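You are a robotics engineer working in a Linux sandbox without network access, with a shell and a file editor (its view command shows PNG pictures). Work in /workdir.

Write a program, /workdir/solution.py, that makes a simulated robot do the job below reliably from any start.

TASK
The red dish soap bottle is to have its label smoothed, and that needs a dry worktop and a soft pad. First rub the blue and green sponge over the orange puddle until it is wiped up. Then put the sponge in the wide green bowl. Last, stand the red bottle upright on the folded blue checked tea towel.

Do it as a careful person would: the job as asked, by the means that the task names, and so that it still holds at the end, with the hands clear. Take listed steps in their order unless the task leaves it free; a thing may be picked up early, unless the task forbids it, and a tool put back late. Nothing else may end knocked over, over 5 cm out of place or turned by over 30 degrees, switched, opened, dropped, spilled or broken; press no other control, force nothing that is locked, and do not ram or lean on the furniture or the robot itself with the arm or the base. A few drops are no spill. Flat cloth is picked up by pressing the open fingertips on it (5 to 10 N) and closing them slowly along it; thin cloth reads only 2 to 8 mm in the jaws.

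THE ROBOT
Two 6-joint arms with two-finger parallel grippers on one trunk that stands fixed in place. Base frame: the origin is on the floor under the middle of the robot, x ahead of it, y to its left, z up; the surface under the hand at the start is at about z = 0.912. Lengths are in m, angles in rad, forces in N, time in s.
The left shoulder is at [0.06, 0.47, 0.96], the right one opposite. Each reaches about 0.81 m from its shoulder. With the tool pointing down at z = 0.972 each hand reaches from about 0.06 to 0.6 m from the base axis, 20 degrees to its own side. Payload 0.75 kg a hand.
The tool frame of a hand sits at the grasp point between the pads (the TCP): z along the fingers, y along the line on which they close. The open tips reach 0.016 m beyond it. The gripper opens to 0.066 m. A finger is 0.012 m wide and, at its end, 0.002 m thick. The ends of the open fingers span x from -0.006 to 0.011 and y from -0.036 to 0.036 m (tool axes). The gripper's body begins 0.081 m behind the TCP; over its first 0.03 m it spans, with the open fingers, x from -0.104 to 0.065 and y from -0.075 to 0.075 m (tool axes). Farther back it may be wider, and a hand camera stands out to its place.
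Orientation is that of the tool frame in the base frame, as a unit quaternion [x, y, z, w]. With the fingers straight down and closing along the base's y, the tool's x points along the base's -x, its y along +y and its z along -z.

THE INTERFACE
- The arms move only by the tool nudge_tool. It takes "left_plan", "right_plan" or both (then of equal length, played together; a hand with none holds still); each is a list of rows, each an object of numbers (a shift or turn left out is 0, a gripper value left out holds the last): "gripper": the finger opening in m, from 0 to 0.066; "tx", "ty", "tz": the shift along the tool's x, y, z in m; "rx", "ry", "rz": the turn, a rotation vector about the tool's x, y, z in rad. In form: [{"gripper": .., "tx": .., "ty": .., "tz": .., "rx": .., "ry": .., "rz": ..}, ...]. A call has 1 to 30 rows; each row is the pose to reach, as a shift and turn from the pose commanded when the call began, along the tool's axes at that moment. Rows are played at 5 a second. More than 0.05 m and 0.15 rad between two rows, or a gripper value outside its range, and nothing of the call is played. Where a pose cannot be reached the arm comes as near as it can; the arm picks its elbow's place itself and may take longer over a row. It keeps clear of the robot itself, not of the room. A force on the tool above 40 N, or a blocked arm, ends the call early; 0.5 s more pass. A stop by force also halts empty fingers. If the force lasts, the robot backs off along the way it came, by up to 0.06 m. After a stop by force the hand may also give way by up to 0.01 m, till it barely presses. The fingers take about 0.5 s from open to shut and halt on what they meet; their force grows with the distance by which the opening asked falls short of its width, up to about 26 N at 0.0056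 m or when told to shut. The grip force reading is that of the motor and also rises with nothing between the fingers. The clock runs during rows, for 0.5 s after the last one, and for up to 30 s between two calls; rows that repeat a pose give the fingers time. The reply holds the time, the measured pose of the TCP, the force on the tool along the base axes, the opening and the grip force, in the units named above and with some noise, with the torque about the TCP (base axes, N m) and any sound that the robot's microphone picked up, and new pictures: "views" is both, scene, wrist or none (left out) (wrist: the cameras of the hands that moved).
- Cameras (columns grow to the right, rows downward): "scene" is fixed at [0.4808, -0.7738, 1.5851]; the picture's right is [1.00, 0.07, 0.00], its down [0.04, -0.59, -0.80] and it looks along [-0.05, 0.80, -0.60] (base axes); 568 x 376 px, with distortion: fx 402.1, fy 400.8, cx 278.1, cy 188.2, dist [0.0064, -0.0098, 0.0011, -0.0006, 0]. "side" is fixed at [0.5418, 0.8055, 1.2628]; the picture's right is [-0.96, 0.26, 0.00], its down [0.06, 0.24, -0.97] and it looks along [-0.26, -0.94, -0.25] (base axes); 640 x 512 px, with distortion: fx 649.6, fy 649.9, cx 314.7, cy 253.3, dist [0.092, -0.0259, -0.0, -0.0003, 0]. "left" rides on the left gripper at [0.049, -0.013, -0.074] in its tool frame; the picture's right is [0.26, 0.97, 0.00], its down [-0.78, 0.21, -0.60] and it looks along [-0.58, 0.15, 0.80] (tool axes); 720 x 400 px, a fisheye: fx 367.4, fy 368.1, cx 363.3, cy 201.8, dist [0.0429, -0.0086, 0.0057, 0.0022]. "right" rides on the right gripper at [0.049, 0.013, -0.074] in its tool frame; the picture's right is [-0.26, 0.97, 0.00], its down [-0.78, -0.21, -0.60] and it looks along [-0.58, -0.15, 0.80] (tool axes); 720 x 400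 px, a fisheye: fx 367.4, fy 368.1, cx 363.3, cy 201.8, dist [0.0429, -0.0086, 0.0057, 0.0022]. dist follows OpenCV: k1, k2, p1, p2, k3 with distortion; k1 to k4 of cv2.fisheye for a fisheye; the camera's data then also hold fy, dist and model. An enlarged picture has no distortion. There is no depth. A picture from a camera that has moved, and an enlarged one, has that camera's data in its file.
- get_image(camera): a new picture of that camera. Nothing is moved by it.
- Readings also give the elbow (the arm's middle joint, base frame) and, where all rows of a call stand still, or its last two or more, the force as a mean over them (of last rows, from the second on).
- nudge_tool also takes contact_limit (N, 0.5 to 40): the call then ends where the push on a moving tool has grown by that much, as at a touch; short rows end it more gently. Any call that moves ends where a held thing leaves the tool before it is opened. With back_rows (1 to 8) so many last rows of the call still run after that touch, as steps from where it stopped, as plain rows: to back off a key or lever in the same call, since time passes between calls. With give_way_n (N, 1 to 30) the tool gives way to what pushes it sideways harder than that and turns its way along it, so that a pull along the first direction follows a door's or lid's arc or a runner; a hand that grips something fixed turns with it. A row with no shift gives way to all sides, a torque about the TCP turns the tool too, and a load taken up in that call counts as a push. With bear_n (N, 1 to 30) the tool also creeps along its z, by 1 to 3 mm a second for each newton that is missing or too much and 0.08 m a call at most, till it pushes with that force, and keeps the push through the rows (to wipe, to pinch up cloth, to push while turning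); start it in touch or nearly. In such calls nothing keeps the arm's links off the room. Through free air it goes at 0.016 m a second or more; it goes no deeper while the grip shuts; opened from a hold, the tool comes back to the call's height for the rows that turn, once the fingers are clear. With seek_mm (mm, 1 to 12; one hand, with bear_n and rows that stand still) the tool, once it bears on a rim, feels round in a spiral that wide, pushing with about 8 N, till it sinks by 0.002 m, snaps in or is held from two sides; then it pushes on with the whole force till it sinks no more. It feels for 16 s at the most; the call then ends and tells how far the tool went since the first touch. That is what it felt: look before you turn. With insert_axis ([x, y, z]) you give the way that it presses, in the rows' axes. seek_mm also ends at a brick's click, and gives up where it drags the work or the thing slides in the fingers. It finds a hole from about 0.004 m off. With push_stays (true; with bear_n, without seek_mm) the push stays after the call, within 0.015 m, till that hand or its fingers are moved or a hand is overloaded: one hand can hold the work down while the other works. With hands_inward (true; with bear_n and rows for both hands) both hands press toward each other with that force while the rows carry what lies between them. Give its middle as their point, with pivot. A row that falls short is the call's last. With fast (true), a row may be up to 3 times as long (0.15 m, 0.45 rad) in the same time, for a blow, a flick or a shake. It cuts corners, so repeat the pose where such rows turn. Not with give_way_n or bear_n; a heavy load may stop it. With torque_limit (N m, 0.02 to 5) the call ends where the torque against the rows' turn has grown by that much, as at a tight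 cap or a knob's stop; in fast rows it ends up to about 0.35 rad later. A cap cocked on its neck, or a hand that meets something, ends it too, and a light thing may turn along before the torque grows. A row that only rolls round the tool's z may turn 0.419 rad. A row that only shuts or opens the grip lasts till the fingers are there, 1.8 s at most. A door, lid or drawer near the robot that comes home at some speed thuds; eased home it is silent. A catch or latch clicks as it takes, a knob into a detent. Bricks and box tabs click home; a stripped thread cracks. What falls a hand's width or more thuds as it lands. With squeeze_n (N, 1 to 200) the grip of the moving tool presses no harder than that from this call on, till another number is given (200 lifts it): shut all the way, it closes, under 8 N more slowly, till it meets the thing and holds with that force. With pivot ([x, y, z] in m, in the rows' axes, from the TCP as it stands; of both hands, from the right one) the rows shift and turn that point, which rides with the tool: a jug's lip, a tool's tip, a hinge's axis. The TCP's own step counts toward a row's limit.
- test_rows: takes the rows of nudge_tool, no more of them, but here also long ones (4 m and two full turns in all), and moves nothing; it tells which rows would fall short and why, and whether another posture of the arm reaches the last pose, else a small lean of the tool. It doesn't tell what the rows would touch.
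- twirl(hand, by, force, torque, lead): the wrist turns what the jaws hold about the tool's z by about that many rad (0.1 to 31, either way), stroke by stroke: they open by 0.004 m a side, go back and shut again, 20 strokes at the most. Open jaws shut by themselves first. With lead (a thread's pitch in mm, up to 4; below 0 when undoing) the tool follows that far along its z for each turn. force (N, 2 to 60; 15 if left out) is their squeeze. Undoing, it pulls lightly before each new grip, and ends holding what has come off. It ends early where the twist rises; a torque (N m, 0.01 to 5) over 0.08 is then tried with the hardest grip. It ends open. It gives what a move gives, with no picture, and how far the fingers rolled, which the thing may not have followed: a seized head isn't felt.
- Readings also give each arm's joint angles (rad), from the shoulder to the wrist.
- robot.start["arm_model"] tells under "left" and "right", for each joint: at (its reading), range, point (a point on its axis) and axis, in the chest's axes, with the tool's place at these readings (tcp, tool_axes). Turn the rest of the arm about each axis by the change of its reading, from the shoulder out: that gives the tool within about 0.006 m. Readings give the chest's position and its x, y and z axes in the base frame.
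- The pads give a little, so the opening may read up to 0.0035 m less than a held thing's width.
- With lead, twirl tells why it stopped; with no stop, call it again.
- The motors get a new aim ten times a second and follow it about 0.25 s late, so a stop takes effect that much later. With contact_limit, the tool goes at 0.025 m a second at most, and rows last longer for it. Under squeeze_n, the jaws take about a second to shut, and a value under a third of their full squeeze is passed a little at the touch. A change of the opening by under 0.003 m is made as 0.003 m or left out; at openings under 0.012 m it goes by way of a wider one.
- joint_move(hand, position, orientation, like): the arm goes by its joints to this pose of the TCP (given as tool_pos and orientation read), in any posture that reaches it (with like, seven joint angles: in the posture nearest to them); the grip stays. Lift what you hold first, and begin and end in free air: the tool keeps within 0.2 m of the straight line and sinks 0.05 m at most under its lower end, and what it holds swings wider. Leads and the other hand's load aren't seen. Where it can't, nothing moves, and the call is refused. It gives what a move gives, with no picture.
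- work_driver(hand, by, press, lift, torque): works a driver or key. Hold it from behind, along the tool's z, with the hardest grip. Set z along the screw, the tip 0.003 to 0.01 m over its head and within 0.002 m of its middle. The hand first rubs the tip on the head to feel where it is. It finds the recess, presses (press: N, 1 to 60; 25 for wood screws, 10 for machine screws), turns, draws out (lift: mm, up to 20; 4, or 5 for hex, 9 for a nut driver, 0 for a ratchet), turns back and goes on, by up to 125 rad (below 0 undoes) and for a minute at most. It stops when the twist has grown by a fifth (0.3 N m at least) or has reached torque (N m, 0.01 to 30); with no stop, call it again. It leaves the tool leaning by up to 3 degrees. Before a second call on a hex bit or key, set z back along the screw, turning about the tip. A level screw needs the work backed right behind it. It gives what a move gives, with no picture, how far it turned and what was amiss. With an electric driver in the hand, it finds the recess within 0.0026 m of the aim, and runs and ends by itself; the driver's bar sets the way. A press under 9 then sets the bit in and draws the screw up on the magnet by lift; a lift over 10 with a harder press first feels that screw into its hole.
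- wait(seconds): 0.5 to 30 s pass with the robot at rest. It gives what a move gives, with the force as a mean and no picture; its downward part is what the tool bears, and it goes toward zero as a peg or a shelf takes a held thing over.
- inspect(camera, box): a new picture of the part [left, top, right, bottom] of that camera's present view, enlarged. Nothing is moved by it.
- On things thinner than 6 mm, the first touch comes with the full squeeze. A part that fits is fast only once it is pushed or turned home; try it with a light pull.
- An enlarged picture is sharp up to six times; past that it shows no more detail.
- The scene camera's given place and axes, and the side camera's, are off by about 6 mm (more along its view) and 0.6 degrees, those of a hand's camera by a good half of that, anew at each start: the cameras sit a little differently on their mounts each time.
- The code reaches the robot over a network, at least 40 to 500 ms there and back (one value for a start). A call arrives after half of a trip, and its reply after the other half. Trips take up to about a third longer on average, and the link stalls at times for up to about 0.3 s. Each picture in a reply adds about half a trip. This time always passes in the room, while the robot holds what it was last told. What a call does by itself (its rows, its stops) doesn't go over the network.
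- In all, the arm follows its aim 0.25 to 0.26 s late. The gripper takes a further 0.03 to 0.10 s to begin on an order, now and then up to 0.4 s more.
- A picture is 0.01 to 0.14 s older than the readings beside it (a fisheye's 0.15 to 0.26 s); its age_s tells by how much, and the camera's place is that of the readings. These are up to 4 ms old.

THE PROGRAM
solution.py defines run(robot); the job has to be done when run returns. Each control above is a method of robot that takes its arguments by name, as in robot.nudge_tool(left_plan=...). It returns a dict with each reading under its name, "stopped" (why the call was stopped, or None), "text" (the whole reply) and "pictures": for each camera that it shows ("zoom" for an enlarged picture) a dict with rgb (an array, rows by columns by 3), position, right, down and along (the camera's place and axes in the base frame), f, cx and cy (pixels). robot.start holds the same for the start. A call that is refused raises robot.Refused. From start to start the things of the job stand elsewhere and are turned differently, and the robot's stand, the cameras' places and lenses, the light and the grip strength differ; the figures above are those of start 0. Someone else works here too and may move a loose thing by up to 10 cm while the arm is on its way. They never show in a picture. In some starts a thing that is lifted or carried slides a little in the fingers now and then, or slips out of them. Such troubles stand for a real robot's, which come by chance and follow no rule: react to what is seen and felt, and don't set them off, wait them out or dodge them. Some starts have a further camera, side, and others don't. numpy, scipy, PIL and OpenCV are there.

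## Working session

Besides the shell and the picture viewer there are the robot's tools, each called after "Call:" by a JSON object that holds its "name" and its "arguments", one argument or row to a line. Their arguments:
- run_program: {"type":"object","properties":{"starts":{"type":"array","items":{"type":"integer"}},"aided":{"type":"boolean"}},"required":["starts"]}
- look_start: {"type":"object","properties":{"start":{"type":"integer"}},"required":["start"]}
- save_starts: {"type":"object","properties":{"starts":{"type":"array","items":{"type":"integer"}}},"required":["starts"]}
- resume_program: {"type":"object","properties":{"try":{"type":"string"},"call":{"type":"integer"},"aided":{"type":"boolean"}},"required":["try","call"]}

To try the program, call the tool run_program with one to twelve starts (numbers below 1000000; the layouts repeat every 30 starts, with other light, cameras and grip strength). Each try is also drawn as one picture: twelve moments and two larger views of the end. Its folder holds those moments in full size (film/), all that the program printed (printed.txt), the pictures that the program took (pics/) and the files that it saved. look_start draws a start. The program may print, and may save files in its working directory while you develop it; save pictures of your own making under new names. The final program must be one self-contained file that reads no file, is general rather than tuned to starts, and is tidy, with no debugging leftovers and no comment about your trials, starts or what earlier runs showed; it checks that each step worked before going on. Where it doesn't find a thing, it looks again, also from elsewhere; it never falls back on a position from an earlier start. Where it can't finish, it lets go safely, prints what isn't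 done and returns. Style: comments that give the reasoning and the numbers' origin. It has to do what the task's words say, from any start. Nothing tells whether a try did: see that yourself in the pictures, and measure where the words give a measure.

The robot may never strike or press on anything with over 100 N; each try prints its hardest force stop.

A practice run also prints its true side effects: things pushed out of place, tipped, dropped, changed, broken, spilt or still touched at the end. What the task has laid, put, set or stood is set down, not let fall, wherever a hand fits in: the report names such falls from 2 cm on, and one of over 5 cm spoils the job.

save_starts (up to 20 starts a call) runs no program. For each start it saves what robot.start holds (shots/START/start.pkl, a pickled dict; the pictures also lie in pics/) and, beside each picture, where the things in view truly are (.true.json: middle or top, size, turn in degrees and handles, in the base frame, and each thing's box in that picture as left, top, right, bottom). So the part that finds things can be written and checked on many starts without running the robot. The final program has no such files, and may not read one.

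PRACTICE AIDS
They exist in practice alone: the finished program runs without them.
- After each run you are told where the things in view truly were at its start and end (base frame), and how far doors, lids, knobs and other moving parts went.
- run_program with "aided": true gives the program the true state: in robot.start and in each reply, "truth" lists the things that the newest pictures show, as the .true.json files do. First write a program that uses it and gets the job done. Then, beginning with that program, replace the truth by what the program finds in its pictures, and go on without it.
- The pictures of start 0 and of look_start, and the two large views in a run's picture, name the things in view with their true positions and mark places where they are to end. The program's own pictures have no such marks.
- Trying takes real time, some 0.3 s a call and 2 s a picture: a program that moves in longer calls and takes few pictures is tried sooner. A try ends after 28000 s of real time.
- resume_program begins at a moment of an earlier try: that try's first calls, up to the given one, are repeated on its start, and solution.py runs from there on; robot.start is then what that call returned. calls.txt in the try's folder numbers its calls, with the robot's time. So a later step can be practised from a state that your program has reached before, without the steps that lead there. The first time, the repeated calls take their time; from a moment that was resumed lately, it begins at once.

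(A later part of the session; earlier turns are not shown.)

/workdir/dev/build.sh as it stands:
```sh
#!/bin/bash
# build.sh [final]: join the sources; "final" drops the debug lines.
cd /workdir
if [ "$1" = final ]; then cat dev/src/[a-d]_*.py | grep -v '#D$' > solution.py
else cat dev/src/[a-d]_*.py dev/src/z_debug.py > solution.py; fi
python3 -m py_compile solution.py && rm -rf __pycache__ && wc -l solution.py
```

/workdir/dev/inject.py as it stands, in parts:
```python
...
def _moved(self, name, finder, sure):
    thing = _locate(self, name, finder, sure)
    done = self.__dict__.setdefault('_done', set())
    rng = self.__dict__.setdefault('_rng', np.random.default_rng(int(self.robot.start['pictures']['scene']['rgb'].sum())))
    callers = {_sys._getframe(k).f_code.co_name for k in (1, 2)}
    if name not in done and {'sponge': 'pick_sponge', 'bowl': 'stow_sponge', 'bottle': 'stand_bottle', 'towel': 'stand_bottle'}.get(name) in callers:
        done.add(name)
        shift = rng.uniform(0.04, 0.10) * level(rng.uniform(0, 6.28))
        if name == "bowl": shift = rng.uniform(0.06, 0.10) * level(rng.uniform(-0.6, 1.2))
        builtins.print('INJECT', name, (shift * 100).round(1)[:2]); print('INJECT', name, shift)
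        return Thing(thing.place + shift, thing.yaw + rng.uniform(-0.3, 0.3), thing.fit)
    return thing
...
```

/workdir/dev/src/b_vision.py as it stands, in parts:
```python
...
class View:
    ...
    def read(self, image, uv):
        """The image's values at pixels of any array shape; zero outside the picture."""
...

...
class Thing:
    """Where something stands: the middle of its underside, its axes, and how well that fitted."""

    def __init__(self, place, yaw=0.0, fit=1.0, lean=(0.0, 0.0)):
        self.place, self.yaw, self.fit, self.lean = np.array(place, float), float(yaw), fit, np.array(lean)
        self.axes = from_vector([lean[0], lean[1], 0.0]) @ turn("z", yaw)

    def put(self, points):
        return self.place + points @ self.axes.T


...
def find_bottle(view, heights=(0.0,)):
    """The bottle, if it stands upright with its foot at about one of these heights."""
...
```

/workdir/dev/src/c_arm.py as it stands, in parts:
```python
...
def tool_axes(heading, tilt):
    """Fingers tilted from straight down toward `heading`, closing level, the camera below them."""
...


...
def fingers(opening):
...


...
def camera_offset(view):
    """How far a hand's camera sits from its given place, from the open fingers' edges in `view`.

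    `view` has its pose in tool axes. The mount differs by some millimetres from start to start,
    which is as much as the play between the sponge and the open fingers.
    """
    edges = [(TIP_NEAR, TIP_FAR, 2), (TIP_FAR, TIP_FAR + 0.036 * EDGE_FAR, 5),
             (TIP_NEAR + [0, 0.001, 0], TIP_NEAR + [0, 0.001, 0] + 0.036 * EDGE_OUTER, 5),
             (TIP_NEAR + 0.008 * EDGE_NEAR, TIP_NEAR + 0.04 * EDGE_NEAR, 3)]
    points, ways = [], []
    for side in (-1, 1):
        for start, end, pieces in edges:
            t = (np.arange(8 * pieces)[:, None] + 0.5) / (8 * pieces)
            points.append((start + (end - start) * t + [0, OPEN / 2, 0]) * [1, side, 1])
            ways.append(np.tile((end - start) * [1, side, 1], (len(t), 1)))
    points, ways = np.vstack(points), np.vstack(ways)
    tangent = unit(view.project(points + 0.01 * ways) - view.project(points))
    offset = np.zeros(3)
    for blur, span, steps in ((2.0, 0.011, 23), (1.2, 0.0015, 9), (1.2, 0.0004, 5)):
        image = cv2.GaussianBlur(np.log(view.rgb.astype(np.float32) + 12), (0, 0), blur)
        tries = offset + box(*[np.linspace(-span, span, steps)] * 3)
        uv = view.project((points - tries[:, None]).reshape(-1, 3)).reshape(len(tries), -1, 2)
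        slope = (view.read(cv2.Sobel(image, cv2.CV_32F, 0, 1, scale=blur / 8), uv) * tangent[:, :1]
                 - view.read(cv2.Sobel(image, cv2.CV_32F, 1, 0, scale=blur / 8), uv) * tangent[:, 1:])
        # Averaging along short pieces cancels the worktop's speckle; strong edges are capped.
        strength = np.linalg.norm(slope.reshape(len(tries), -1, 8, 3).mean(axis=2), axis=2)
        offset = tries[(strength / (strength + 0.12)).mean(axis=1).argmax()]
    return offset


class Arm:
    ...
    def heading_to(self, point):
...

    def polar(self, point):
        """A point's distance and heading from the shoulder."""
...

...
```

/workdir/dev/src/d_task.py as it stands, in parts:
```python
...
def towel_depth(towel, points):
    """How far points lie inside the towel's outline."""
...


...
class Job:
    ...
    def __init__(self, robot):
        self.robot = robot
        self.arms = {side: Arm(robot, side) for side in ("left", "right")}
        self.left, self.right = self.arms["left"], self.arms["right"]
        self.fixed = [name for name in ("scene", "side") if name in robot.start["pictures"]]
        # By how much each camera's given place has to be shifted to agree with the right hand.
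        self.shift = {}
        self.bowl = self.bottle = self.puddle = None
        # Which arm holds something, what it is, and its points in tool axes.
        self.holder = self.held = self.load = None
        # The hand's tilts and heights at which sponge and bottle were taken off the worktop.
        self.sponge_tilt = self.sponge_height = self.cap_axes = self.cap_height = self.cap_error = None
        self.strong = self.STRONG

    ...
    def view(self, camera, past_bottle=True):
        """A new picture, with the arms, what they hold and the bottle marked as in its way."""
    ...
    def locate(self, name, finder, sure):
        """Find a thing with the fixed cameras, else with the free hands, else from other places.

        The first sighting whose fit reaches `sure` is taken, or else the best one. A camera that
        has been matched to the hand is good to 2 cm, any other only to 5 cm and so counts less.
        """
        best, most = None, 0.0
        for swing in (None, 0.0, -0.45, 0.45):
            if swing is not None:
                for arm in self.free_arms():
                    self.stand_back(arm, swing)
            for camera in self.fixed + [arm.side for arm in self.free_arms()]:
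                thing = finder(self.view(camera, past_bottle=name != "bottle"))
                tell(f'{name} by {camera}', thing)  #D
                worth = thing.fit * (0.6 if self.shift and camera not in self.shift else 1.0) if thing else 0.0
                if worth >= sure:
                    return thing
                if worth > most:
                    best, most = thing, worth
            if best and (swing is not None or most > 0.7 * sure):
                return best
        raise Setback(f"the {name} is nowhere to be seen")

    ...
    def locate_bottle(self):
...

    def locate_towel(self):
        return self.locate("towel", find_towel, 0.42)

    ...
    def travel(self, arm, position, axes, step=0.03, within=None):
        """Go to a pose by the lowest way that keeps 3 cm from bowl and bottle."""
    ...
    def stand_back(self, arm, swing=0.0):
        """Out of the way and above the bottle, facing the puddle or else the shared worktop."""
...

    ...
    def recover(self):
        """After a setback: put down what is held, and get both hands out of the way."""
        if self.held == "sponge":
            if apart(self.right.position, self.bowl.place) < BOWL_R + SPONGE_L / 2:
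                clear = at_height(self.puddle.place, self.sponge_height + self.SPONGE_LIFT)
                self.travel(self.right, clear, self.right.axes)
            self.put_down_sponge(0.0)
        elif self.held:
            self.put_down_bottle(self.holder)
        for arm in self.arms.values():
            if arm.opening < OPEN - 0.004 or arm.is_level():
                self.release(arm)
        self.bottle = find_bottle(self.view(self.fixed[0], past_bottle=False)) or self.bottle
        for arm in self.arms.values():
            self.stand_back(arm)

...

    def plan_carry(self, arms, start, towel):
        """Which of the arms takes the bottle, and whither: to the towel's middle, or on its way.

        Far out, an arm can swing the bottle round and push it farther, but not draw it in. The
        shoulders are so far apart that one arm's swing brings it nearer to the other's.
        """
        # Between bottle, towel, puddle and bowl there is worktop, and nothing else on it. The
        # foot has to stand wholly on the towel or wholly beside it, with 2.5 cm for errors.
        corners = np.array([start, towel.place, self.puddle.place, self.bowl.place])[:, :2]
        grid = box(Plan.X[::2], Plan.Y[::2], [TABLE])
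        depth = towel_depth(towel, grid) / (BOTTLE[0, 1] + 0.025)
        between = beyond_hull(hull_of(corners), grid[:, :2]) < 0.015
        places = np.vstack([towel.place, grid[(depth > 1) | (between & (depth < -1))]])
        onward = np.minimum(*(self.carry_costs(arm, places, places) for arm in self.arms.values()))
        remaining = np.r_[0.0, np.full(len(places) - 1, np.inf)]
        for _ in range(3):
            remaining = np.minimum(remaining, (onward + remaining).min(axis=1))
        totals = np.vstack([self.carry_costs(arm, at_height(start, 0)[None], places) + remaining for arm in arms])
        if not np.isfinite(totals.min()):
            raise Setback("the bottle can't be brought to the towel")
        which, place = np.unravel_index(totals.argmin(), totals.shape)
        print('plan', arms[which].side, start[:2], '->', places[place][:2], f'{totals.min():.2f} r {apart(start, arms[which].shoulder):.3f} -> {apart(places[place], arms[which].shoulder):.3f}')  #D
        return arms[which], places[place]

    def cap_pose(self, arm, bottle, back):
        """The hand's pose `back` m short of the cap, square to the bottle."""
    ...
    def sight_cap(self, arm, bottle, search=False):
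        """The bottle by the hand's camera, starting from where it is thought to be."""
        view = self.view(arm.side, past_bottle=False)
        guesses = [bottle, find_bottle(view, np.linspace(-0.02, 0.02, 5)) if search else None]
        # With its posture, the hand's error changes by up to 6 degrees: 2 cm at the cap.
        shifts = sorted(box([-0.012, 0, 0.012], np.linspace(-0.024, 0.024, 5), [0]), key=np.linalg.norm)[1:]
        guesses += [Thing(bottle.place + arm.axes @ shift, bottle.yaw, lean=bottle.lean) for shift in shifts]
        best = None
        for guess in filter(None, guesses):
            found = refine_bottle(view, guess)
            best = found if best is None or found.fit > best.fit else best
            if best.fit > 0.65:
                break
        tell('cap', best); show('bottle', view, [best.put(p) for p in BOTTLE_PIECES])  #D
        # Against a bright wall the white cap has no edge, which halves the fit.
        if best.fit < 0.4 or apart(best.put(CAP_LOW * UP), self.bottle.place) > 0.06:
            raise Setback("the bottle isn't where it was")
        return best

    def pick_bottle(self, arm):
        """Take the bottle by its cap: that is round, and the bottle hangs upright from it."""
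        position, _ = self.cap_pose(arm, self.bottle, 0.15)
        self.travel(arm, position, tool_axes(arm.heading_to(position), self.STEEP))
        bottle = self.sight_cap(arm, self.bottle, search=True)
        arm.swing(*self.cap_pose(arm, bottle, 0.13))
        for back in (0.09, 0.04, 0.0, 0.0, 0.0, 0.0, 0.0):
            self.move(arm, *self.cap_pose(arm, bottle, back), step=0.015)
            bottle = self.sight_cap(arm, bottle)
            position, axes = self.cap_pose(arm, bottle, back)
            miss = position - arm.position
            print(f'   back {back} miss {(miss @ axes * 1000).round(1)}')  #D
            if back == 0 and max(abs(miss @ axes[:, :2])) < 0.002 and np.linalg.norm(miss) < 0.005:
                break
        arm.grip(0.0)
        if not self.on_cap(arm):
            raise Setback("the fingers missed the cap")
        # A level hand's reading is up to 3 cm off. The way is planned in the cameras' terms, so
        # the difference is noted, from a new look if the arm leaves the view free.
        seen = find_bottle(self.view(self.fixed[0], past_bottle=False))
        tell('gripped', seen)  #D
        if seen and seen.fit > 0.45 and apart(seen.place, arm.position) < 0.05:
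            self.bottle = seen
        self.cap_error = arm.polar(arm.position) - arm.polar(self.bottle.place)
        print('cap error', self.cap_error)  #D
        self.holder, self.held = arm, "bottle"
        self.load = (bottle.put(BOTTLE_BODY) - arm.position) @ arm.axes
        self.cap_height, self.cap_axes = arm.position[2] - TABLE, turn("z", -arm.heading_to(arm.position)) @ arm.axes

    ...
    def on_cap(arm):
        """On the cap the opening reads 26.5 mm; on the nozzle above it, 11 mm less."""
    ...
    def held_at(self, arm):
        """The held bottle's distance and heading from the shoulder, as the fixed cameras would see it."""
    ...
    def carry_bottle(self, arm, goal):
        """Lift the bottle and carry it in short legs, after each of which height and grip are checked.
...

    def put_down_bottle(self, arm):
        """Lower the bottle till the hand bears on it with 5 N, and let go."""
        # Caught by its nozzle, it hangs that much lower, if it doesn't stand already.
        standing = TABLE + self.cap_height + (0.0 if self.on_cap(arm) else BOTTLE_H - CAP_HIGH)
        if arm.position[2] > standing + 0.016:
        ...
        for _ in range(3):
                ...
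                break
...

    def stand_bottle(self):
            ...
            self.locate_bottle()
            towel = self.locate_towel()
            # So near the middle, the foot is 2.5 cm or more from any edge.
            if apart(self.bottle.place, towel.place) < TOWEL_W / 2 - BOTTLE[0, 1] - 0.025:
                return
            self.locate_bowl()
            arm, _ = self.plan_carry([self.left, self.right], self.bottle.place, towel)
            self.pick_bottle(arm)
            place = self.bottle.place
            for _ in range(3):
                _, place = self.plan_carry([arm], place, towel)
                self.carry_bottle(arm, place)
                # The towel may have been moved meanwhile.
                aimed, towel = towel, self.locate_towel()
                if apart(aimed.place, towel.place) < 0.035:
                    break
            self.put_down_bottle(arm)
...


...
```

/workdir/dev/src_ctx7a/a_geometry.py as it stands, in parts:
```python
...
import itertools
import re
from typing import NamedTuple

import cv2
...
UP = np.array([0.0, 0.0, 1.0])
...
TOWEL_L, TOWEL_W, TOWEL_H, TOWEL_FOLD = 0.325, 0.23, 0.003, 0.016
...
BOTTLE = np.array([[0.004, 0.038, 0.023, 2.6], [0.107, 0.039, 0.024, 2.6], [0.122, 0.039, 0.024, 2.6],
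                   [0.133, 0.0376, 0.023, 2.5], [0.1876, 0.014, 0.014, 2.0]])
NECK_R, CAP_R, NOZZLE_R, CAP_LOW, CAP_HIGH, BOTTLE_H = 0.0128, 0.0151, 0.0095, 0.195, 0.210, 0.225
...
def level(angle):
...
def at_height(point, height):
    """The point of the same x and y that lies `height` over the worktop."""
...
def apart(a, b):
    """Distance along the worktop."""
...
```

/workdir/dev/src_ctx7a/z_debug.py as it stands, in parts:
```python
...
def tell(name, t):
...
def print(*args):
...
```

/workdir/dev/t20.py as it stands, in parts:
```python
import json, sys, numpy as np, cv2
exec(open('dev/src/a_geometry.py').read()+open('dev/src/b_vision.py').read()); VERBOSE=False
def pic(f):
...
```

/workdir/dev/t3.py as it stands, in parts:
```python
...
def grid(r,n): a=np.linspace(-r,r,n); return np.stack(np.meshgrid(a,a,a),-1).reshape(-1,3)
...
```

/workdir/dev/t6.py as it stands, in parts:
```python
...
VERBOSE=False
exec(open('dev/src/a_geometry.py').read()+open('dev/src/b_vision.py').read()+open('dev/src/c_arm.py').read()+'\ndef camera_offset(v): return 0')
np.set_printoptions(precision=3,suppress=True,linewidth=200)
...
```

```bash
cd /workdir && python3 - <<'E'
def edit(p,pairs):
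    s=open(p).read()
    for a,b in pairs:
        assert s.count(a)==1,(p,a,s.count(a)); s=s.replace(a,b)
    open(p,'w').write(s)
edit('dev/src/a_geometry.py',[("import re\n","import re\nfrom contextlib import suppress\n")])
edit('dev/src/d_task.py',[
("self.bowl = self.bottle = self.puddle = None","self.bowl = self.bottle = self.puddle = self.towel = None"),
('''        return self.locate("towel", find_towel, 0.42)''','''        self.towel = self.locate("towel", find_towel, 0.42)'''),
('''        elif self.held:
            self.put_down_bottle(self.holder)
''','''        if self.held == "bottle" and self.on_cap(self.holder):
            with suppress(Setback):
                self.leave_fold(self.holder)
        if self.held == "bottle":
            self.put_down_bottle(self.holder)
'''),
("def plan_carry(self, arms, start, towel):","def plan_carry(self, arms, start):"),
('''        corners = np.array([start, towel.place, self.puddle.place, self.bowl.place])[:, :2]
''','''        corners = np.array([thing.place[:2] for thing in (self.bottle, self.towel, self.puddle, self.bowl)])
'''),
("depth = towel_depth(towel, grid) /","depth = towel_depth(self.towel, grid) /"),
("places = np.vstack([towel.place, grid[","places = np.vstack([self.towel.place, grid["),
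('''    def pick_bottle(self, arm):
        """Take the bottle by its cap: that is round, and the bottle hangs upright from it."""
        position, _ = self.cap_pose(arm, self.bottle, 0.15)
        self.travel(arm, position, tool_axes(arm.heading_to(position), self.STEEP))
        bottle = self.sight_cap(arm, self.bottle, search=True)
''','''    def face_bottle(self, arm):
        """Bring the hand before the bottle, far enough off to search for it."""
        position, _ = self.cap_pose(arm, self.bottle, 0.15)
        self.travel(arm, position, tool_axes(arm.heading_to(position), self.STEEP))
        return self.sight_cap(arm, self.bottle, search=True)

    def pick_bottle(self, arm):
        """Take the bottle by its cap: that is round, and the bottle hangs upright from it."""
        bottle = self.face_bottle(arm)
        # Hand and fixed camera mostly agree within 2 cm. If not, the bottle may have been moved,
        # and the fixed camera needs the arm out of its way to tell.
        if apart(bottle.put(CAP_LOW * UP), self.bottle.place) > 0.022:
            self.stand_back(arm)
            self.locate_bottle()
            bottle = self.face_bottle(arm)
'''),
('''        # A level hand's reading is up to 3 cm off. The way is planned in the cameras' terms, so
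        # the difference is noted, from a new look if the arm leaves the view free.
        seen = find_bottle(self.view(self.fixed[0], past_bottle=False))
        tell('gripped', seen)  #D
        if seen and seen.fit > 0.45 and apart(seen.place, arm.position) < 0.05:
            self.bottle = seen
''','''        # A level hand's reading is up to 3 cm off, and the way is planned in the cameras' terms.
        print('gripped')  #D
'''),
('''    def put_down_bottle(self, arm):
''','''    def leave_fold(self, arm):
        """On the towel's edge the bottle would topple: carry it back till its foot is 2 cm clear."""
        way = np.linspace(self.held_at(arm), arm.polar(self.bottle.place), 40)
        places = np.array([at_height(arm.shoulder + radius * level(heading), 0) for radius, heading in way])
        clear = abs(towel_depth(self.towel, places)) > BOTTLE[0, 1] + 0.02
        footing = places[clear.argmax() if clear.any() else -1]
        if apart(footing, places[0]) > 0.01:
            self.carry_bottle(arm, footing)

    def put_down_bottle(self, arm):
'''),
('''            towel = self.locate_towel()
            # So near''','''            self.locate_towel()
            # So near'''),
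("if apart(self.bottle.place, towel.place) < TOWEL_W","if apart(self.bottle.place, self.towel.place) < TOWEL_W"),
("self.bottle.place, towel)\n            self.pick_bottle","self.bottle.place)\n            self.pick_bottle"),
("self.plan_carry([arm], place, towel)","self.plan_carry([arm], place)"),
('''                aimed, towel = towel, self.locate_towel()
                if apart(aimed.place, towel.place) < 0.035:
''','''                aimed = self.towel
                self.locate_towel()
                if apart(aimed.place, self.towel.place) < 0.02:
'''),
])
E
sed -n '/    def stand_bottle/,/^def run/p' dev/src/d_task.py; grep -n 'towel' dev/src/d_task.py | grep -v 'self.towel\|#\|"""'
```

```text
    def stand_bottle(self):
        for _ in range(6):
            self.locate_bottle()
            self.locate_towel()
            # So near the middle, the foot is 2.5 cm or more from any edge.
            if apart(self.bottle.place, self.towel.place) < TOWEL_W / 2 - BOTTLE[0, 1] - 0.025:
                return
            self.locate_bowl()
            arm, _ = self.plan_carry([self.left, self.right], self.bottle.place)
            self.pick_bottle(arm)
            place = self.bottle.place
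            for _ in range(3):
                _, place = self.plan_carry([arm], place)
                self.carry_bottle(arm, place)
                # The towel may have been moved meanwhile.
                aimed = self.towel
                self.locate_towel()
                if apart(aimed.place, self.towel.place) < 0.02:
                    break
            self.put_down_bottle(arm)
            self.stand_back(arm)
        raise Setback("the bottle doesn't stand on the towel")


def run(robot):
25:def towel_depth(towel, points):
27:    local = (points - towel.place) @ towel.axes
143:    def locate_towel(self):
592:            raise Setback("the bottle can't be brought to the towel")
733:            self.locate_towel()
746:                self.locate_towel()
751:        raise Setback("the bottle doesn't stand on the towel")
757:             "putting the sponge in the bowl": job.stow_sponge, "standing the bottle on the towel": job.stand_bottle}
770:    print("Done: the puddle is wiped up, the sponge is in the bowl, and the bottle stands on the towel.")
```

```bash
cd /workdir && python3 - <<'E'
def edit(p,pairs):
    s=open(p).read()
    for a,b in pairs:
        assert s.count(a)==1,(p,a,s.count(a)); s=s.replace(a,b)
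    open(p,'w').write(s)
edit('dev/src/b_vision.py',[('''and how well that fitted."""

''','''and how well that fitted."""

    # How far off the place may be, as seen from afar by a camera that isn't matched to the hand.
    error = 0.05

''')])
edit('dev/src/d_task.py',[
('''The first sighting whose fit reaches `sure` is taken, or else the best one. A camera that
        has been matched to the hand is good to 2 cm, any other only to 5 cm and so counts less.
''','''The first sighting whose fit reaches `sure` is taken, or else the best one. A camera that
        has been matched to the hand is good to 2 cm, so beside it the others count less.
'''),
('''                worth = thing.fit * (0.6 if self.shift and camera not in self.shift else 1.0) if thing else 0.0
''','''                if thing is None:
                    continue
                if camera in self.shift:
                    thing.error = 0.02
                worth = thing.fit * (0.6 if self.shift and camera not in self.shift else 1.0)
'''),
("if apart(aimed.place, self.towel.place) < 0.02:","if apart(aimed.place, self.towel.place) < max(aimed.error, self.towel.error):"),
])
E
sed -i 's/^        if name == "bowl".*/        if name == "bottle": shift = rng.uniform(0.025, 0.06) * level(rng.uniform(0, 6.28))\n        if name == "towel": shift = rng.uniform(0.04, 0.10) * level(rng.choice([-1.57, 1.57]) + rng.uniform(-0.6, 0.6))/; s/^        return Thing(thing.place + shift, thing.yaw + rng.uniform(-0.3, 0.3), thing.fit)/        moved = Thing(thing.place + shift, thing.yaw + rng.uniform(-0.3, 0.3), thing.fit); moved.error = thing.error\n        return moved/' dev/inject.py; cat dev/inject.py; dev/build.sh && cat dev/inject.py >> solution.py
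```

```text
import sys as _sys
_locate = Job.locate
def _moved(self, name, finder, sure):
    thing = _locate(self, name, finder, sure)
    done = self.__dict__.setdefault('_done', set())
    rng = self.__dict__.setdefault('_rng', np.random.default_rng(int(self.robot.start['pictures']['scene']['rgb'].sum())))
    callers = {_sys._getframe(k).f_code.co_name for k in (1, 2)}
    if name not in done and {'sponge': 'pick_sponge', 'bowl': 'stow_sponge', 'bottle': 'stand_bottle', 'towel': 'stand_bottle'}.get(name) in callers:
        done.add(name)
        shift = rng.uniform(0.04, 0.10) * level(rng.uniform(0, 6.28))
        if name == "bottle": shift = rng.uniform(0.025, 0.06) * level(rng.uniform(0, 6.28))
        if name == "towel": shift = rng.uniform(0.04, 0.10) * level(rng.choice([-1.57, 1.57]) + rng.uniform(-0.6, 0.6))
        builtins.print('INJECT', name, (shift * 100).round(1)[:2]); print('INJECT', name, shift)
        moved = Thing(thing.place + shift, thing.yaw + rng.uniform(-0.3, 0.3), thing.fit); moved.error = thing.error
        return moved
    return thing
Job.locate = _moved
1558 solution.py
```

Call:
{"name": "run_program", "arguments": {
  "starts": [606,636,633,637,640,648,658,645],
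  "aided": true
}}

```text
start 606: the program ran to its end; ended at 240 s after 159 calls; force stops 0; side effects: none; picture: runs/037_start606/film.png
truly, at the start (base frame, m): block sponge middle [0.488, -0.197, 0.928]; pasta bowl middle [0.65, -0.2, 0.934], turned -90.0 degrees; dish soap squeeze bottle middle [0.638, 0.029, 1.024], turned 169.0 degrees; tea towel middle [0.518, 0.25, 0.915], its own corners [[0.393, 0.092, 0.913], [0.398, 0.093, 0.915], [0.397, 0.1, 0.916], [0.397, 0.105, 0.918]], 26% lying open; dishwasher program dial middle [0.335, -0.395, 0.795], turned to 0.0 degrees (shut 0.0, open 240.0)
truly, at the end (base frame, m): block sponge middle [0.659, -0.204, 0.939]; pasta bowl middle [0.652, -0.206, 0.934], turned -98.0 degrees; dish soap squeeze bottle middle [0.529, 0.259, 1.028], turned -171.0 degrees; tea towel middle [0.518, 0.25, 0.915], its own corners [[0.393, 0.092, 0.913], [0.398, 0.093, 0.915], [0.397, 0.1, 0.916], [0.397, 0.105, 0.918]], 26% lying open; dishwasher program dial middle [0.335, -0.395, 0.795], turned to 0.0 degrees (shut 0.0, open 240.0); tumbler middle [0.49, -0.54, 0.958], turned -90.0 degrees
truly, parts that move: dishwasher program dial turns from 0 (shut) to 240 (open) degrees: 0 at the start, 0 to 0 on the way, 0 at the end; top left unit drawer slides from 0 (shut) to 600 (open) mm: 0 at the start, 0 to 0 on the way, 0 at the end; second left unit drawer slides from 0 (shut) to 600 (open) mm: 0 at the start, 0 to 0 on the way, 0 at the end; dial turns from 0 (shut) to 355 (open) degrees: 0 at the start, 0 to 0 on the way, 0 at the end
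INJECT sponge [-5.6 -1.2]
INJECT bowl [ 2.9 -9.5]
INJECT bottle [-2.5  0.8]
INJECT towel [-1.3 -5.8]
Done: the puddle is wiped up, the sponge is in the bowl, and the bottle stands on the towel.

start 636: the program ran to its end; ended at 288 s after 202 calls; force stops 0; side effects: none; picture: runs/037_start636/film.png
truly, at the start (base frame, m): block sponge middle [0.488, -0.197, 0.928]; pasta bowl middle [0.65, -0.2, 0.934], turned -90.0 degrees; dish soap squeeze bottle middle [0.638, 0.029, 1.024], turned 169.0 degrees; tea towel middle [0.518, 0.25, 0.915], its own corners [[0.393, 0.092, 0.913], [0.398, 0.093, 0.915], [0.397, 0.1, 0.916], [0.397, 0.105, 0.918]], 26% lying open; dishwasher program dial middle [0.335, -0.395, 0.795], turned to 0.0 degrees (shut 0.0, open 240.0); tumbler middle [0.49, -0.54, 0.958], turned -90.0 degrees
truly, at the end (base frame, m): block sponge middle [0.662, -0.189, 0.944]; pasta bowl middle [0.651, -0.204, 0.934], turned -96.0 degrees; dish soap squeeze bottle middle [0.527, 0.25, 1.027], turned -160.0 degrees; tea towel middle [0.518, 0.25, 0.915], its own corners [[0.393, 0.092, 0.913], [0.398, 0.093, 0.915], [0.397, 0.1, 0.916], [0.398, 0.105, 0.918]], 26% lying open; dishwasher program dial middle [0.335, -0.395, 0.795], turned to 0.0 degrees (shut 0.0, open 240.0); tumbler middle [0.49, -0.54, 0.958], turned -90.0 degrees
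truly, parts that move: dishwasher program dial turns from 0 (shut) to 240 (open) degrees: 0 at the start, 0 to 0 on the way, 0 at the end; top left unit drawer slides from 0 (shut) to 600 (open) mm: 0 at the start, 0 to 0 on the way, 0 at the end; dial turns from 0 (shut) to 355 (open) degrees: 0 at the start, 0 to 0 on the way, 0 at the end; second left unit drawer slides from 0 (shut) to 600 (open) mm: 0 at the start, 0 to 0 on the way, 0 at the end
INJECT sponge [ 5.9 -5.4]
INJECT bowl [-4.2  2.6]
INJECT bottle [ 3.6 -3.8]
INJECT towel [-1.4  5.6]
Setback: the bottle can't be brought to the towel.
Setback: the bottle has slid in the fingers.
Setback: the bottle has slid in the fingers.
Done: the puddle is wiped up, the sponge is in the bowl, and the bottle stands on the towel.

start 633: the program ran to its end; ended at 222 s after 136 calls; force stops 0; side effects: none; picture: runs/037_start633/film.png
truly, at the start (base frame, m): block sponge middle [0.467, -0.315, 0.928]; pasta bowl middle [0.65, -0.25, 0.934], turned -90.0 degrees; dish soap squeeze bottle middle [0.63, -0.084, 1.024], turned -2.0 degrees; tea towel middle [0.518, 0.2, 0.915], its own corners [[0.393, 0.042, 0.913], [0.398, 0.043, 0.915], [0.397, 0.05, 0.916], [0.397, 0.055, 0.918]], 26% lying open
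truly, at the end (base frame, m): block sponge middle [0.655, -0.241, 0.94]; pasta bowl middle [0.65, -0.25, 0.934], turned -90.0 degrees; dish soap squeeze bottle middle [0.53, 0.212, 1.027], turned 29.0 degrees; tea towel middle [0.518, 0.2, 0.915], its own corners [[0.393, 0.042, 0.913], [0.398, 0.043, 0.915], [0.397, 0.05, 0.916], [0.397, 0.055, 0.918]], 26% lying open; dishwasher program dial middle [0.335, -0.445, 0.795], turned to 0.0 degrees (shut 0.0, open 240.0); tumbler middle [0.49, -0.59, 0.958], turned -90.0 degrees
truly, parts that move: dishwasher program dial turns from 0 (shut) to 240 (open) degrees: 0 at the start, 0 to 0 on the way, 0 at the end; top left unit drawer slides from 0 (shut) to 600 (open) mm: 0 at the start, 0 to 0 on the way, 0 at the end; dial turns from 0 (shut) to 355 (open) degrees: 0 at the start, 0 to 0 on the way, 0 at the end; second left unit drawer slides from 0 (shut) to 600 (open) mm: 0 at the start, 0 to 0 on the way, 0 at the end
INJECT sponge [ 6.5 -5.8]
INJECT bowl [-7.1 -0.5]
INJECT bottle [ 0.8 -4.7]
INJECT towel [ 2.7 -5. ]
Done: the puddle is wiped up, the sponge is in the bowl, and the bottle stands on the towel.

start 637: the program ran to its end; ended at 188 s after 130 calls; force stops 0; side effects: none; picture: runs/037_start637/film.png
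truly, at the start (base frame, m): block sponge middle [0.364, -0.32, 0.928]; pasta bowl middle [0.65, -0.25, 0.934], turned -90.0 degrees; dish soap squeeze bottle middle [0.588, -0.03, 1.024], turned 148.0 degrees; tea towel middle [0.518, 0.2, 0.915], its own corners [[0.393, 0.042, 0.913], [0.398, 0.043, 0.915], [0.397, 0.05, 0.916], [0.397, 0.055, 0.918]], 26% lying open; dishwasher program dial middle [0.335, -0.445, 0.795], turned to 0.0 degrees (shut 0.0, open 240.0)
truly, at the end (base frame, m): block sponge middle [0.652, -0.251, 0.937]; pasta bowl middle [0.65, -0.25, 0.934], turned -90.0 degrees; dish soap squeeze bottle middle [0.534, 0.216, 1.027], turned 173.0 degrees; tea towel middle [0.518, 0.2, 0.915], its own corners [[0.393, 0.042, 0.913], [0.398, 0.043, 0.915], [0.397, 0.05, 0.916], [0.397, 0.055, 0.918]], 26% lying open; dishwasher program dial middle [0.335, -0.445, 0.795], turned to 0.0 degrees (shut 0.0, open 240.0); tumbler middle [0.49, -0.59, 0.958], turned -90.0 degrees
truly, parts that move: dishwasher program dial turns from 0 (shut) to 240 (open) degrees: 0 at the start, 0 to 0 on the way, 0 at the end; top left unit drawer slides from 0 (shut) to 600 (open) mm: 0 at the start, 0 to 0 on the way, 0 at the end; dishwasher power button slides from 0 (shut) to 2 (open) mm: -0 at the start, -0 to -0 on the way, -0 at the end; second left unit drawer slides from 0 (shut) to 600 (open) mm: 0 at the start, 0 to 0 on the way, 0 at the end; dial turns from 0 (shut) to 355 (open) degrees: 0 at the start, 0 to 0 on the way, 0 at the end
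INJECT sponge [-6.2 -0.9]
INJECT bowl [ 2.8 -3.5]
INJECT bottle [-3.2 -3.3]
INJECT towel [ 3.1 -5. ]
Done: the puddle is wiped up, the sponge is in the bowl, and the bottle stands on the towel.

start 640: the program ran to its end; ended at 264 s after 156 calls; force stops 0; side effects: none; picture: runs/037_start640/film.png
truly, at the start (base frame, m): block sponge middle [0.377, -0.235, 0.928]; pasta bowl middle [0.65, -0.2, 0.934], turned -90.0 degrees; dish soap squeeze bottle middle [0.601, 0.043, 1.024], turned -174.0 degrees; tea towel middle [0.518, 0.25, 0.915], its own corners [[0.393, 0.092, 0.913], [0.398, 0.093, 0.915], [0.397, 0.1, 0.916], [0.397, 0.105, 0.918]], 26% lying open; dishwasher program dial middle [0.335, -0.395, 0.795], turned to 0.0 degrees (shut 0.0, open 240.0)
truly, at the end (base frame, m): block sponge middle [0.656, -0.206, 0.938]; pasta bowl middle [0.65, -0.2, 0.934], turned -90.0 degrees; dish soap squeeze bottle middle [0.523, 0.246, 1.027], turned -149.0 degrees; tea towel middle [0.518, 0.25, 0.915], its own corners [[0.393, 0.092, 0.913], [0.398, 0.093, 0.915], [0.397, 0.1, 0.916], [0.398, 0.105, 0.918]], 26% lying open; dishwasher program dial middle [0.335, -0.395, 0.795], turned to 0.0 degrees (shut 0.0, open 240.0); tumbler middle [0.49, -0.54, 0.958], turned -90.0 degrees
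truly, parts that move: dishwasher program dial turns from 0 (shut) to 240 (open) degrees: 0 at the start, 0 to 0 on the way, 0 at the end; top left unit drawer slides from 0 (shut) to 600 (open) mm: 0 at the start, 0 to 0 on the way, 0 at the end; second left unit drawer slides from 0 (shut) to 600 (open) mm: 0 at the start, 0 to 0 on the way, 0 at the end; dial turns from 0 (shut) to 355 (open) degrees: 0 at the start, 0 to 0 on the way, 0 at the end
INJECT sponge [4.4 0.3]
INJECT bowl [-1.7 -6.3]
INJECT bottle [ 1.5 -5.7]
INJECT towel [-1.6  8. ]
Setback: the bottle slipped out of the fingers.
Done: the puddle is wiped up, the sponge is in the bowl, and the bottle stands on the towel.

start 648: the program ran to its end; ended at 280 s after 194 calls; force stops 0; side effects: none; picture: runs/037_start648/film.png
truly, at the start (base frame, m): block sponge middle [0.423, -0.119, 0.928]; pasta bowl middle [0.65, -0.15, 0.934], turned -90.0 degrees; dish soap squeeze bottle middle [0.589, 0.045, 1.024], turned 41.0 degrees; tea towel middle [0.518, 0.3, 0.915], its own corners [[0.393, 0.142, 0.913], [0.398, 0.143, 0.915], [0.397, 0.15, 0.916], [0.397, 0.155, 0.918]], 26% lying open; dishwasher program dial middle [0.335, -0.345, 0.795], turned to 0.0 degrees (shut 0.0, open 240.0)
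truly, at the end (base frame, m): block sponge middle [0.651, -0.145, 0.938]; pasta bowl middle [0.65, -0.15, 0.934], turned -90.0 degrees; dish soap squeeze bottle middle [0.525, 0.303, 1.027], turned 60.0 degrees; tea towel middle [0.518, 0.3, 0.915], its own corners [[0.393, 0.142, 0.913], [0.398, 0.143, 0.915], [0.397, 0.15, 0.916], [0.398, 0.155, 0.918]], 26% lying open; dishwasher power button middle [0.344, -0.285, 0.789], slid to -0.0 (shut 0.0, open 0.002); dishwasher program dial middle [0.335, -0.345, 0.795], turned to 0.0 degrees (shut 0.0, open 240.0); tumbler middle [0.49, -0.49, 0.958], turned -90.0 degrees
truly, parts that move: dishwasher program dial turns from 0 (shut) to 240 (open) degrees: 0 at the start, 0 to 0 on the way, 0 at the end; top left unit drawer slides from 0 (shut) to 600 (open) mm: 0 at the start, 0 to 0 on the way, 0 at the end; second left unit drawer slides from 0 (shut) to 600 (open) mm: 0 at the start, 0 to 0 on the way, 0 at the end; dial turns from 0 (shut) to 355 (open) degrees: 0 at the start, 0 to 0 on the way, 0 at the end; dishwasher power button slides from 0 (shut) to 2 (open) mm: -0 at the start, -0 to -0 on the way, -0 at the end
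INJECT sponge [-7.2  6.2]
INJECT bowl [-6.9 -2.7]
INJECT bottle [-5.8 -0.5]
INJECT towel [-0.1  5.9]
Setback: the bottle has slid in the fingers.
Setback: the bottle has slid in the fingers.
Done: the puddle is wiped up, the sponge is in the bowl, and the bottle stands on the towel.

start 658: the program ran to its end; ended at 240 s after 133 calls; force stops 0; side effects: none; picture: runs/037_start658/film.png
truly, at the start (base frame, m): block sponge middle [0.375, -0.267, 0.928]; pasta bowl middle [0.55, -0.2, 0.934], turned -90.0 degrees; dish soap squeeze bottle middle [0.493, -0.02, 1.024], turned -155.0 degrees; tea towel middle [0.418, 0.25, 0.915], its own corners [[0.293, 0.092, 0.913], [0.298, 0.093, 0.915], [0.297, 0.1, 0.916], [0.297, 0.105, 0.918]], 26% lying open; tumbler middle [0.39, -0.54, 0.958], turned -90.0 degrees; top left unit drawer middle [0.506, 0.17, 0.776], slid to 0.0 (shut 0.0, open 0.6)
truly, at the end (base frame, m): block sponge middle [0.555, -0.198, 0.938]; pasta bowl middle [0.55, -0.2, 0.934], turned -90.0 degrees; dish soap squeeze bottle middle [0.429, 0.25, 1.027], turned -125.0 degrees; tea towel middle [0.418, 0.25, 0.915], its own corners [[0.293, 0.092, 0.913], [0.298, 0.093, 0.915], [0.297, 0.1, 0.916], [0.297, 0.105, 0.918]], 26% lying open; tumbler middle [0.39, -0.54, 0.958], turned -90.0 degrees
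truly, parts that move: top left unit drawer slides from 0 (shut) to 600 (open) mm: 0 at the start, 0 to 0 on the way, 0 at the end; second left unit drawer slides from 0 (shut) to 600 (open) mm: 0 at the start, 0 to 0 on the way, 0 at the end; dial turns from 0 (shut) to 355 (open) degrees: 0 at the start, 0 to 0 on the way, 0 at the end
INJECT sponge [0.2 7.8]
INJECT bowl [ 7.3 -1.1]
INJECT bottle [-4.2 -2.8]
INJECT towel [-3. -7.]
Done: the puddle is wiped up, the sponge is in the bowl, and the bottle stands on the towel.

start 645: the program ran to its end; ended at 192 s after 134 calls; force stops 0; side effects: none; picture: runs/037_start645/film.png
truly, at the start (base frame, m): block sponge middle [0.341, -0.272, 0.928]; pasta bowl middle [0.6, -0.2, 0.934], turned -90.0 degrees; dish soap squeeze bottle middle [0.591, -0.001, 1.024], turned 16.0 degrees; tea towel middle [0.468, 0.25, 0.915], its own corners [[0.343, 0.092, 0.913], [0.348, 0.093, 0.915], [0.347, 0.1, 0.916], [0.347, 0.105, 0.918]], 26% lying open; dishwasher program dial middle [0.285, -0.395, 0.795], turned to 0.0 degrees (shut 0.0, open 240.0); tumbler middle [0.44, -0.54, 0.958], turned -90.0 degrees
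truly, at the end (base frame, m): block sponge middle [0.605, -0.2, 0.937]; pasta bowl middle [0.6, -0.2, 0.934], turned -90.0 degrees; dish soap squeeze bottle middle [0.485, 0.248, 1.027], turned 48.0 degrees; tea towel middle [0.468, 0.25, 0.915], its own corners [[0.343, 0.092, 0.913], [0.348, 0.093, 0.915], [0.347, 0.1, 0.916], [0.347, 0.105, 0.918]], 26% lying open; dishwasher program dial middle [0.285, -0.395, 0.795], turned to 0.0 degrees (shut 0.0, open 240.0); tumbler middle [0.44, -0.54, 0.958], turned -90.0 degrees
truly, parts that move: dishwasher program dial turns from 0 (shut) to 240 (open) degrees: 0 at the start, 0 to 0 on the way, 0 at the end; top left unit drawer slides from 0 (shut) to 600 (open) mm: 0 at the start, 0 to 0 on the way, 0 at the end; second left unit drawer slides from 0 (shut) to 600 (open) mm: 0 at the start, 0 to 0 on the way, 0 at the end; dial turns from 0 (shut) to 355 (open) degrees: 0 at the start, 0 to 0 on the way, 0 at the end
INJECT sponge [ 5.8 -6.4]
INJECT bowl [ 7.6 -2.6]
INJECT bottle [-3.8 -0.6]
INJECT towel [ 0.6 -5.6]
Done: the puddle is wiped up, the sponge is in the bowl, and the bottle stands on the towel.
```

```bash
cd /workdir && python3 - <<'E'
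p='dev/src/c_arm.py'; s=open(p).read()
a="""`view` has its pose in tool axes. The mount differs by some millimetres from start to start,
    which is as much as the play between the sponge and the open fingers."""
b="""`view` has its pose in tool axes. The camera sits on its mount only to within some millimetres,
    which is as much as the play between the sponge and the open fingers."""
assert a in s; open(p,'w').write(s.replace(a,b))
E
dev/build.sh final; grep -n '#D\|tell(\|show(\|trace(\|open(\|truth\|pickle' solution.py; awk 'length>120' solution.py; grep -n -i 'trial\|earlier\|\brun\b\|runs\|tried\|\btry\b\|start' solution.py | grep '#\|"""\|^[0-9]*: *[A-Z][a-z]* [a-z]* '; sed -n '/    def locate(self/,/# ----- Moving/p;/    def recover/,/# ----- The survey/p;/    def face_bottle/,/    def held_at/p;/^def run/,$p' solution.py
```

```text
1509 solution.py
251:    """A convex body whose outline shows in a picture, except where it runs within `covers`."""
705:        """Run through tool poses, as they are to be read.
915:        """Run through poses; a stop by force and a lost load are setbacks."""
1240:        # Each round presses harder; the fingertips' corners start 10 mm up. A faint tint that
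1302:        """For each start and goal, what it costs the arm to carry the bottle so: 1, and the risks."""
1351:        """The bottle by the hand's camera, starting from where it is thought to be."""
    def locate(self, name, finder, sure):
        """Find a thing with the fixed cameras, else with the free hands, else from other places.

        The first sighting whose fit reaches `sure` is taken, or else the best one. A camera that
        has been matched to the hand is good to 2 cm, so beside it the others count less.
        """
        best, most = None, 0.0
        for swing in (None, 0.0, -0.45, 0.45):
            if swing is not None:
                for arm in self.free_arms():
                    self.stand_back(arm, swing)
            for camera in self.fixed + [arm.side for arm in self.free_arms()]:
                thing = finder(self.view(camera, past_bottle=name != "bottle"))
                if thing is None:
                    continue
                if camera in self.shift:
                    thing.error = 0.02
                worth = thing.fit * (0.6 if self.shift and camera not in self.shift else 1.0)
                if worth >= sure:
                    return thing
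                if worth > most:
                    best, most = thing, worth
            if best and (swing is not None or most > 0.7 * sure):
                return best
        raise Setback(f"the {name} is nowhere to be seen")

    # In full view the bowl fits to 0.9 or more, the bottle and the towel to about 0.7. An arm in
    # front of these two lowers the fit by a third but hardly shifts the place.
    def locate_bowl(self):
        self.bowl = self.locate("bowl", find_bowl, 0.7)

    def locate_bottle(self):
        self.bottle = self.locate("bottle", find_bottle, 0.5)

    def locate_towel(self):
        self.towel = self.locate("towel", find_towel, 0.42)

    # ----- Moving ------------------------------------------------------------------------------
    def recover(self):
        """After a setback: put down what is held, and get both hands out of the way."""
        if self.held == "sponge":
            if apart(self.right.position, self.bowl.place) < BOWL_R + SPONGE_L / 2:
                clear = at_height(self.puddle.place, self.sponge_height + self.SPONGE_LIFT)
                self.travel(self.right, clear, self.right.axes)
            self.put_down_sponge(0.0)
        if self.held == "bottle" and self.on_cap(self.holder):
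            with suppress(Setback):
                self.leave_fold(self.holder)
        if self.held == "bottle":
            self.put_down_bottle(self.holder)
        for arm in self.arms.values():
            if arm.opening < OPEN - 0.004 or arm.is_level():
                self.release(arm)
        self.bottle = find_bottle(self.view(self.fixed[0], past_bottle=False)) or self.bottle
        for arm in self.arms.values():
            self.stand_back(arm)

    def attempt(self, step, tries=12):
        """Do a step, afresh after each setback. A load may slip several times running."""
        for k in range(tries):
            try:
                if k:
                    self.recover()
                return step()
            except (Setback, self.robot.Refused) as error:
                print(f"Setback: {error}.")
        raise Setback(f"{tries} attempts failed")

    # ----- The survey --------------------------------------------------------------------------
    def face_bottle(self, arm):
        """Bring the hand before the bottle, far enough off to search for it."""
        position, _ = self.cap_pose(arm, self.bottle, 0.15)
        self.travel(arm, position, tool_axes(arm.heading_to(position), self.STEEP))
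        return self.sight_cap(arm, self.bottle, search=True)

    def pick_bottle(self, arm):
        """Take the bottle by its cap: that is round, and the bottle hangs upright from it."""
        bottle = self.face_bottle(arm)
        # Hand and fixed camera mostly agree within 2 cm. If not, the bottle may have been moved,
        # and the fixed camera needs the arm out of its way to tell.
        if apart(bottle.put(CAP_LOW * UP), self.bottle.place) > 0.022:
            self.stand_back(arm)
            self.locate_bottle()
            bottle = self.face_bottle(arm)
        arm.swing(*self.cap_pose(arm, bottle, 0.13))
        for back in (0.09, 0.04, 0.0, 0.0, 0.0, 0.0, 0.0):
            self.move(arm, *self.cap_pose(arm, bottle, back), step=0.015)
            bottle = self.sight_cap(arm, bottle)
            position, axes = self.cap_pose(arm, bottle, back)
            miss = position - arm.position
            if back == 0 and max(abs(miss @ axes[:, :2])) < 0.002 and np.linalg.norm(miss) < 0.005:
                break
        arm.grip(0.0)
        if not self.on_cap(arm):
            raise Setback("the fingers missed the cap")
        # A level hand's reading is up to 3 cm off, and the way is planned in the cameras' terms.
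        self.cap_error = arm.polar(arm.position) - arm.polar(self.bottle.place)
        self.holder, self.held = arm, "bottle"
        self.load = (bottle.put(BOTTLE_BODY) - arm.position) @ arm.axes
        self.cap_height, self.cap_axes = arm.position[2] - TABLE, turn("z", -arm.heading_to(arm.position)) @ arm.axes

    @staticmethod
    def on_cap(arm):
        """On the cap the opening reads 26.5 mm; on the nozzle above it, 11 mm less."""
        return 1.5 * CAP_R < arm.opening < 2.2 * CAP_R

    def held_at(self, arm):
def run(robot):
    job = Job(robot)
    steps = {"finding the puddle": job.survey, "wiping up the puddle": job.wipe,
             "putting the sponge in the bowl": job.stow_sponge, "standing the bottle on the towel": job.stand_bottle}
    for name in list(steps):
        try:
            job.attempt(steps[name])
            del steps[name]
        except Setback as error:
            try:
                job.recover()
            except (Setback, robot.Refused) as further:
                print(f"The hands couldn't be cleared: {further}.")
            print(f"Not done ({error}): {'; '.join(steps)}.")
            return
    print("Done: the puddle is wiped up, the sponge is in the bowl, and the bottle stands on the towel.")
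```

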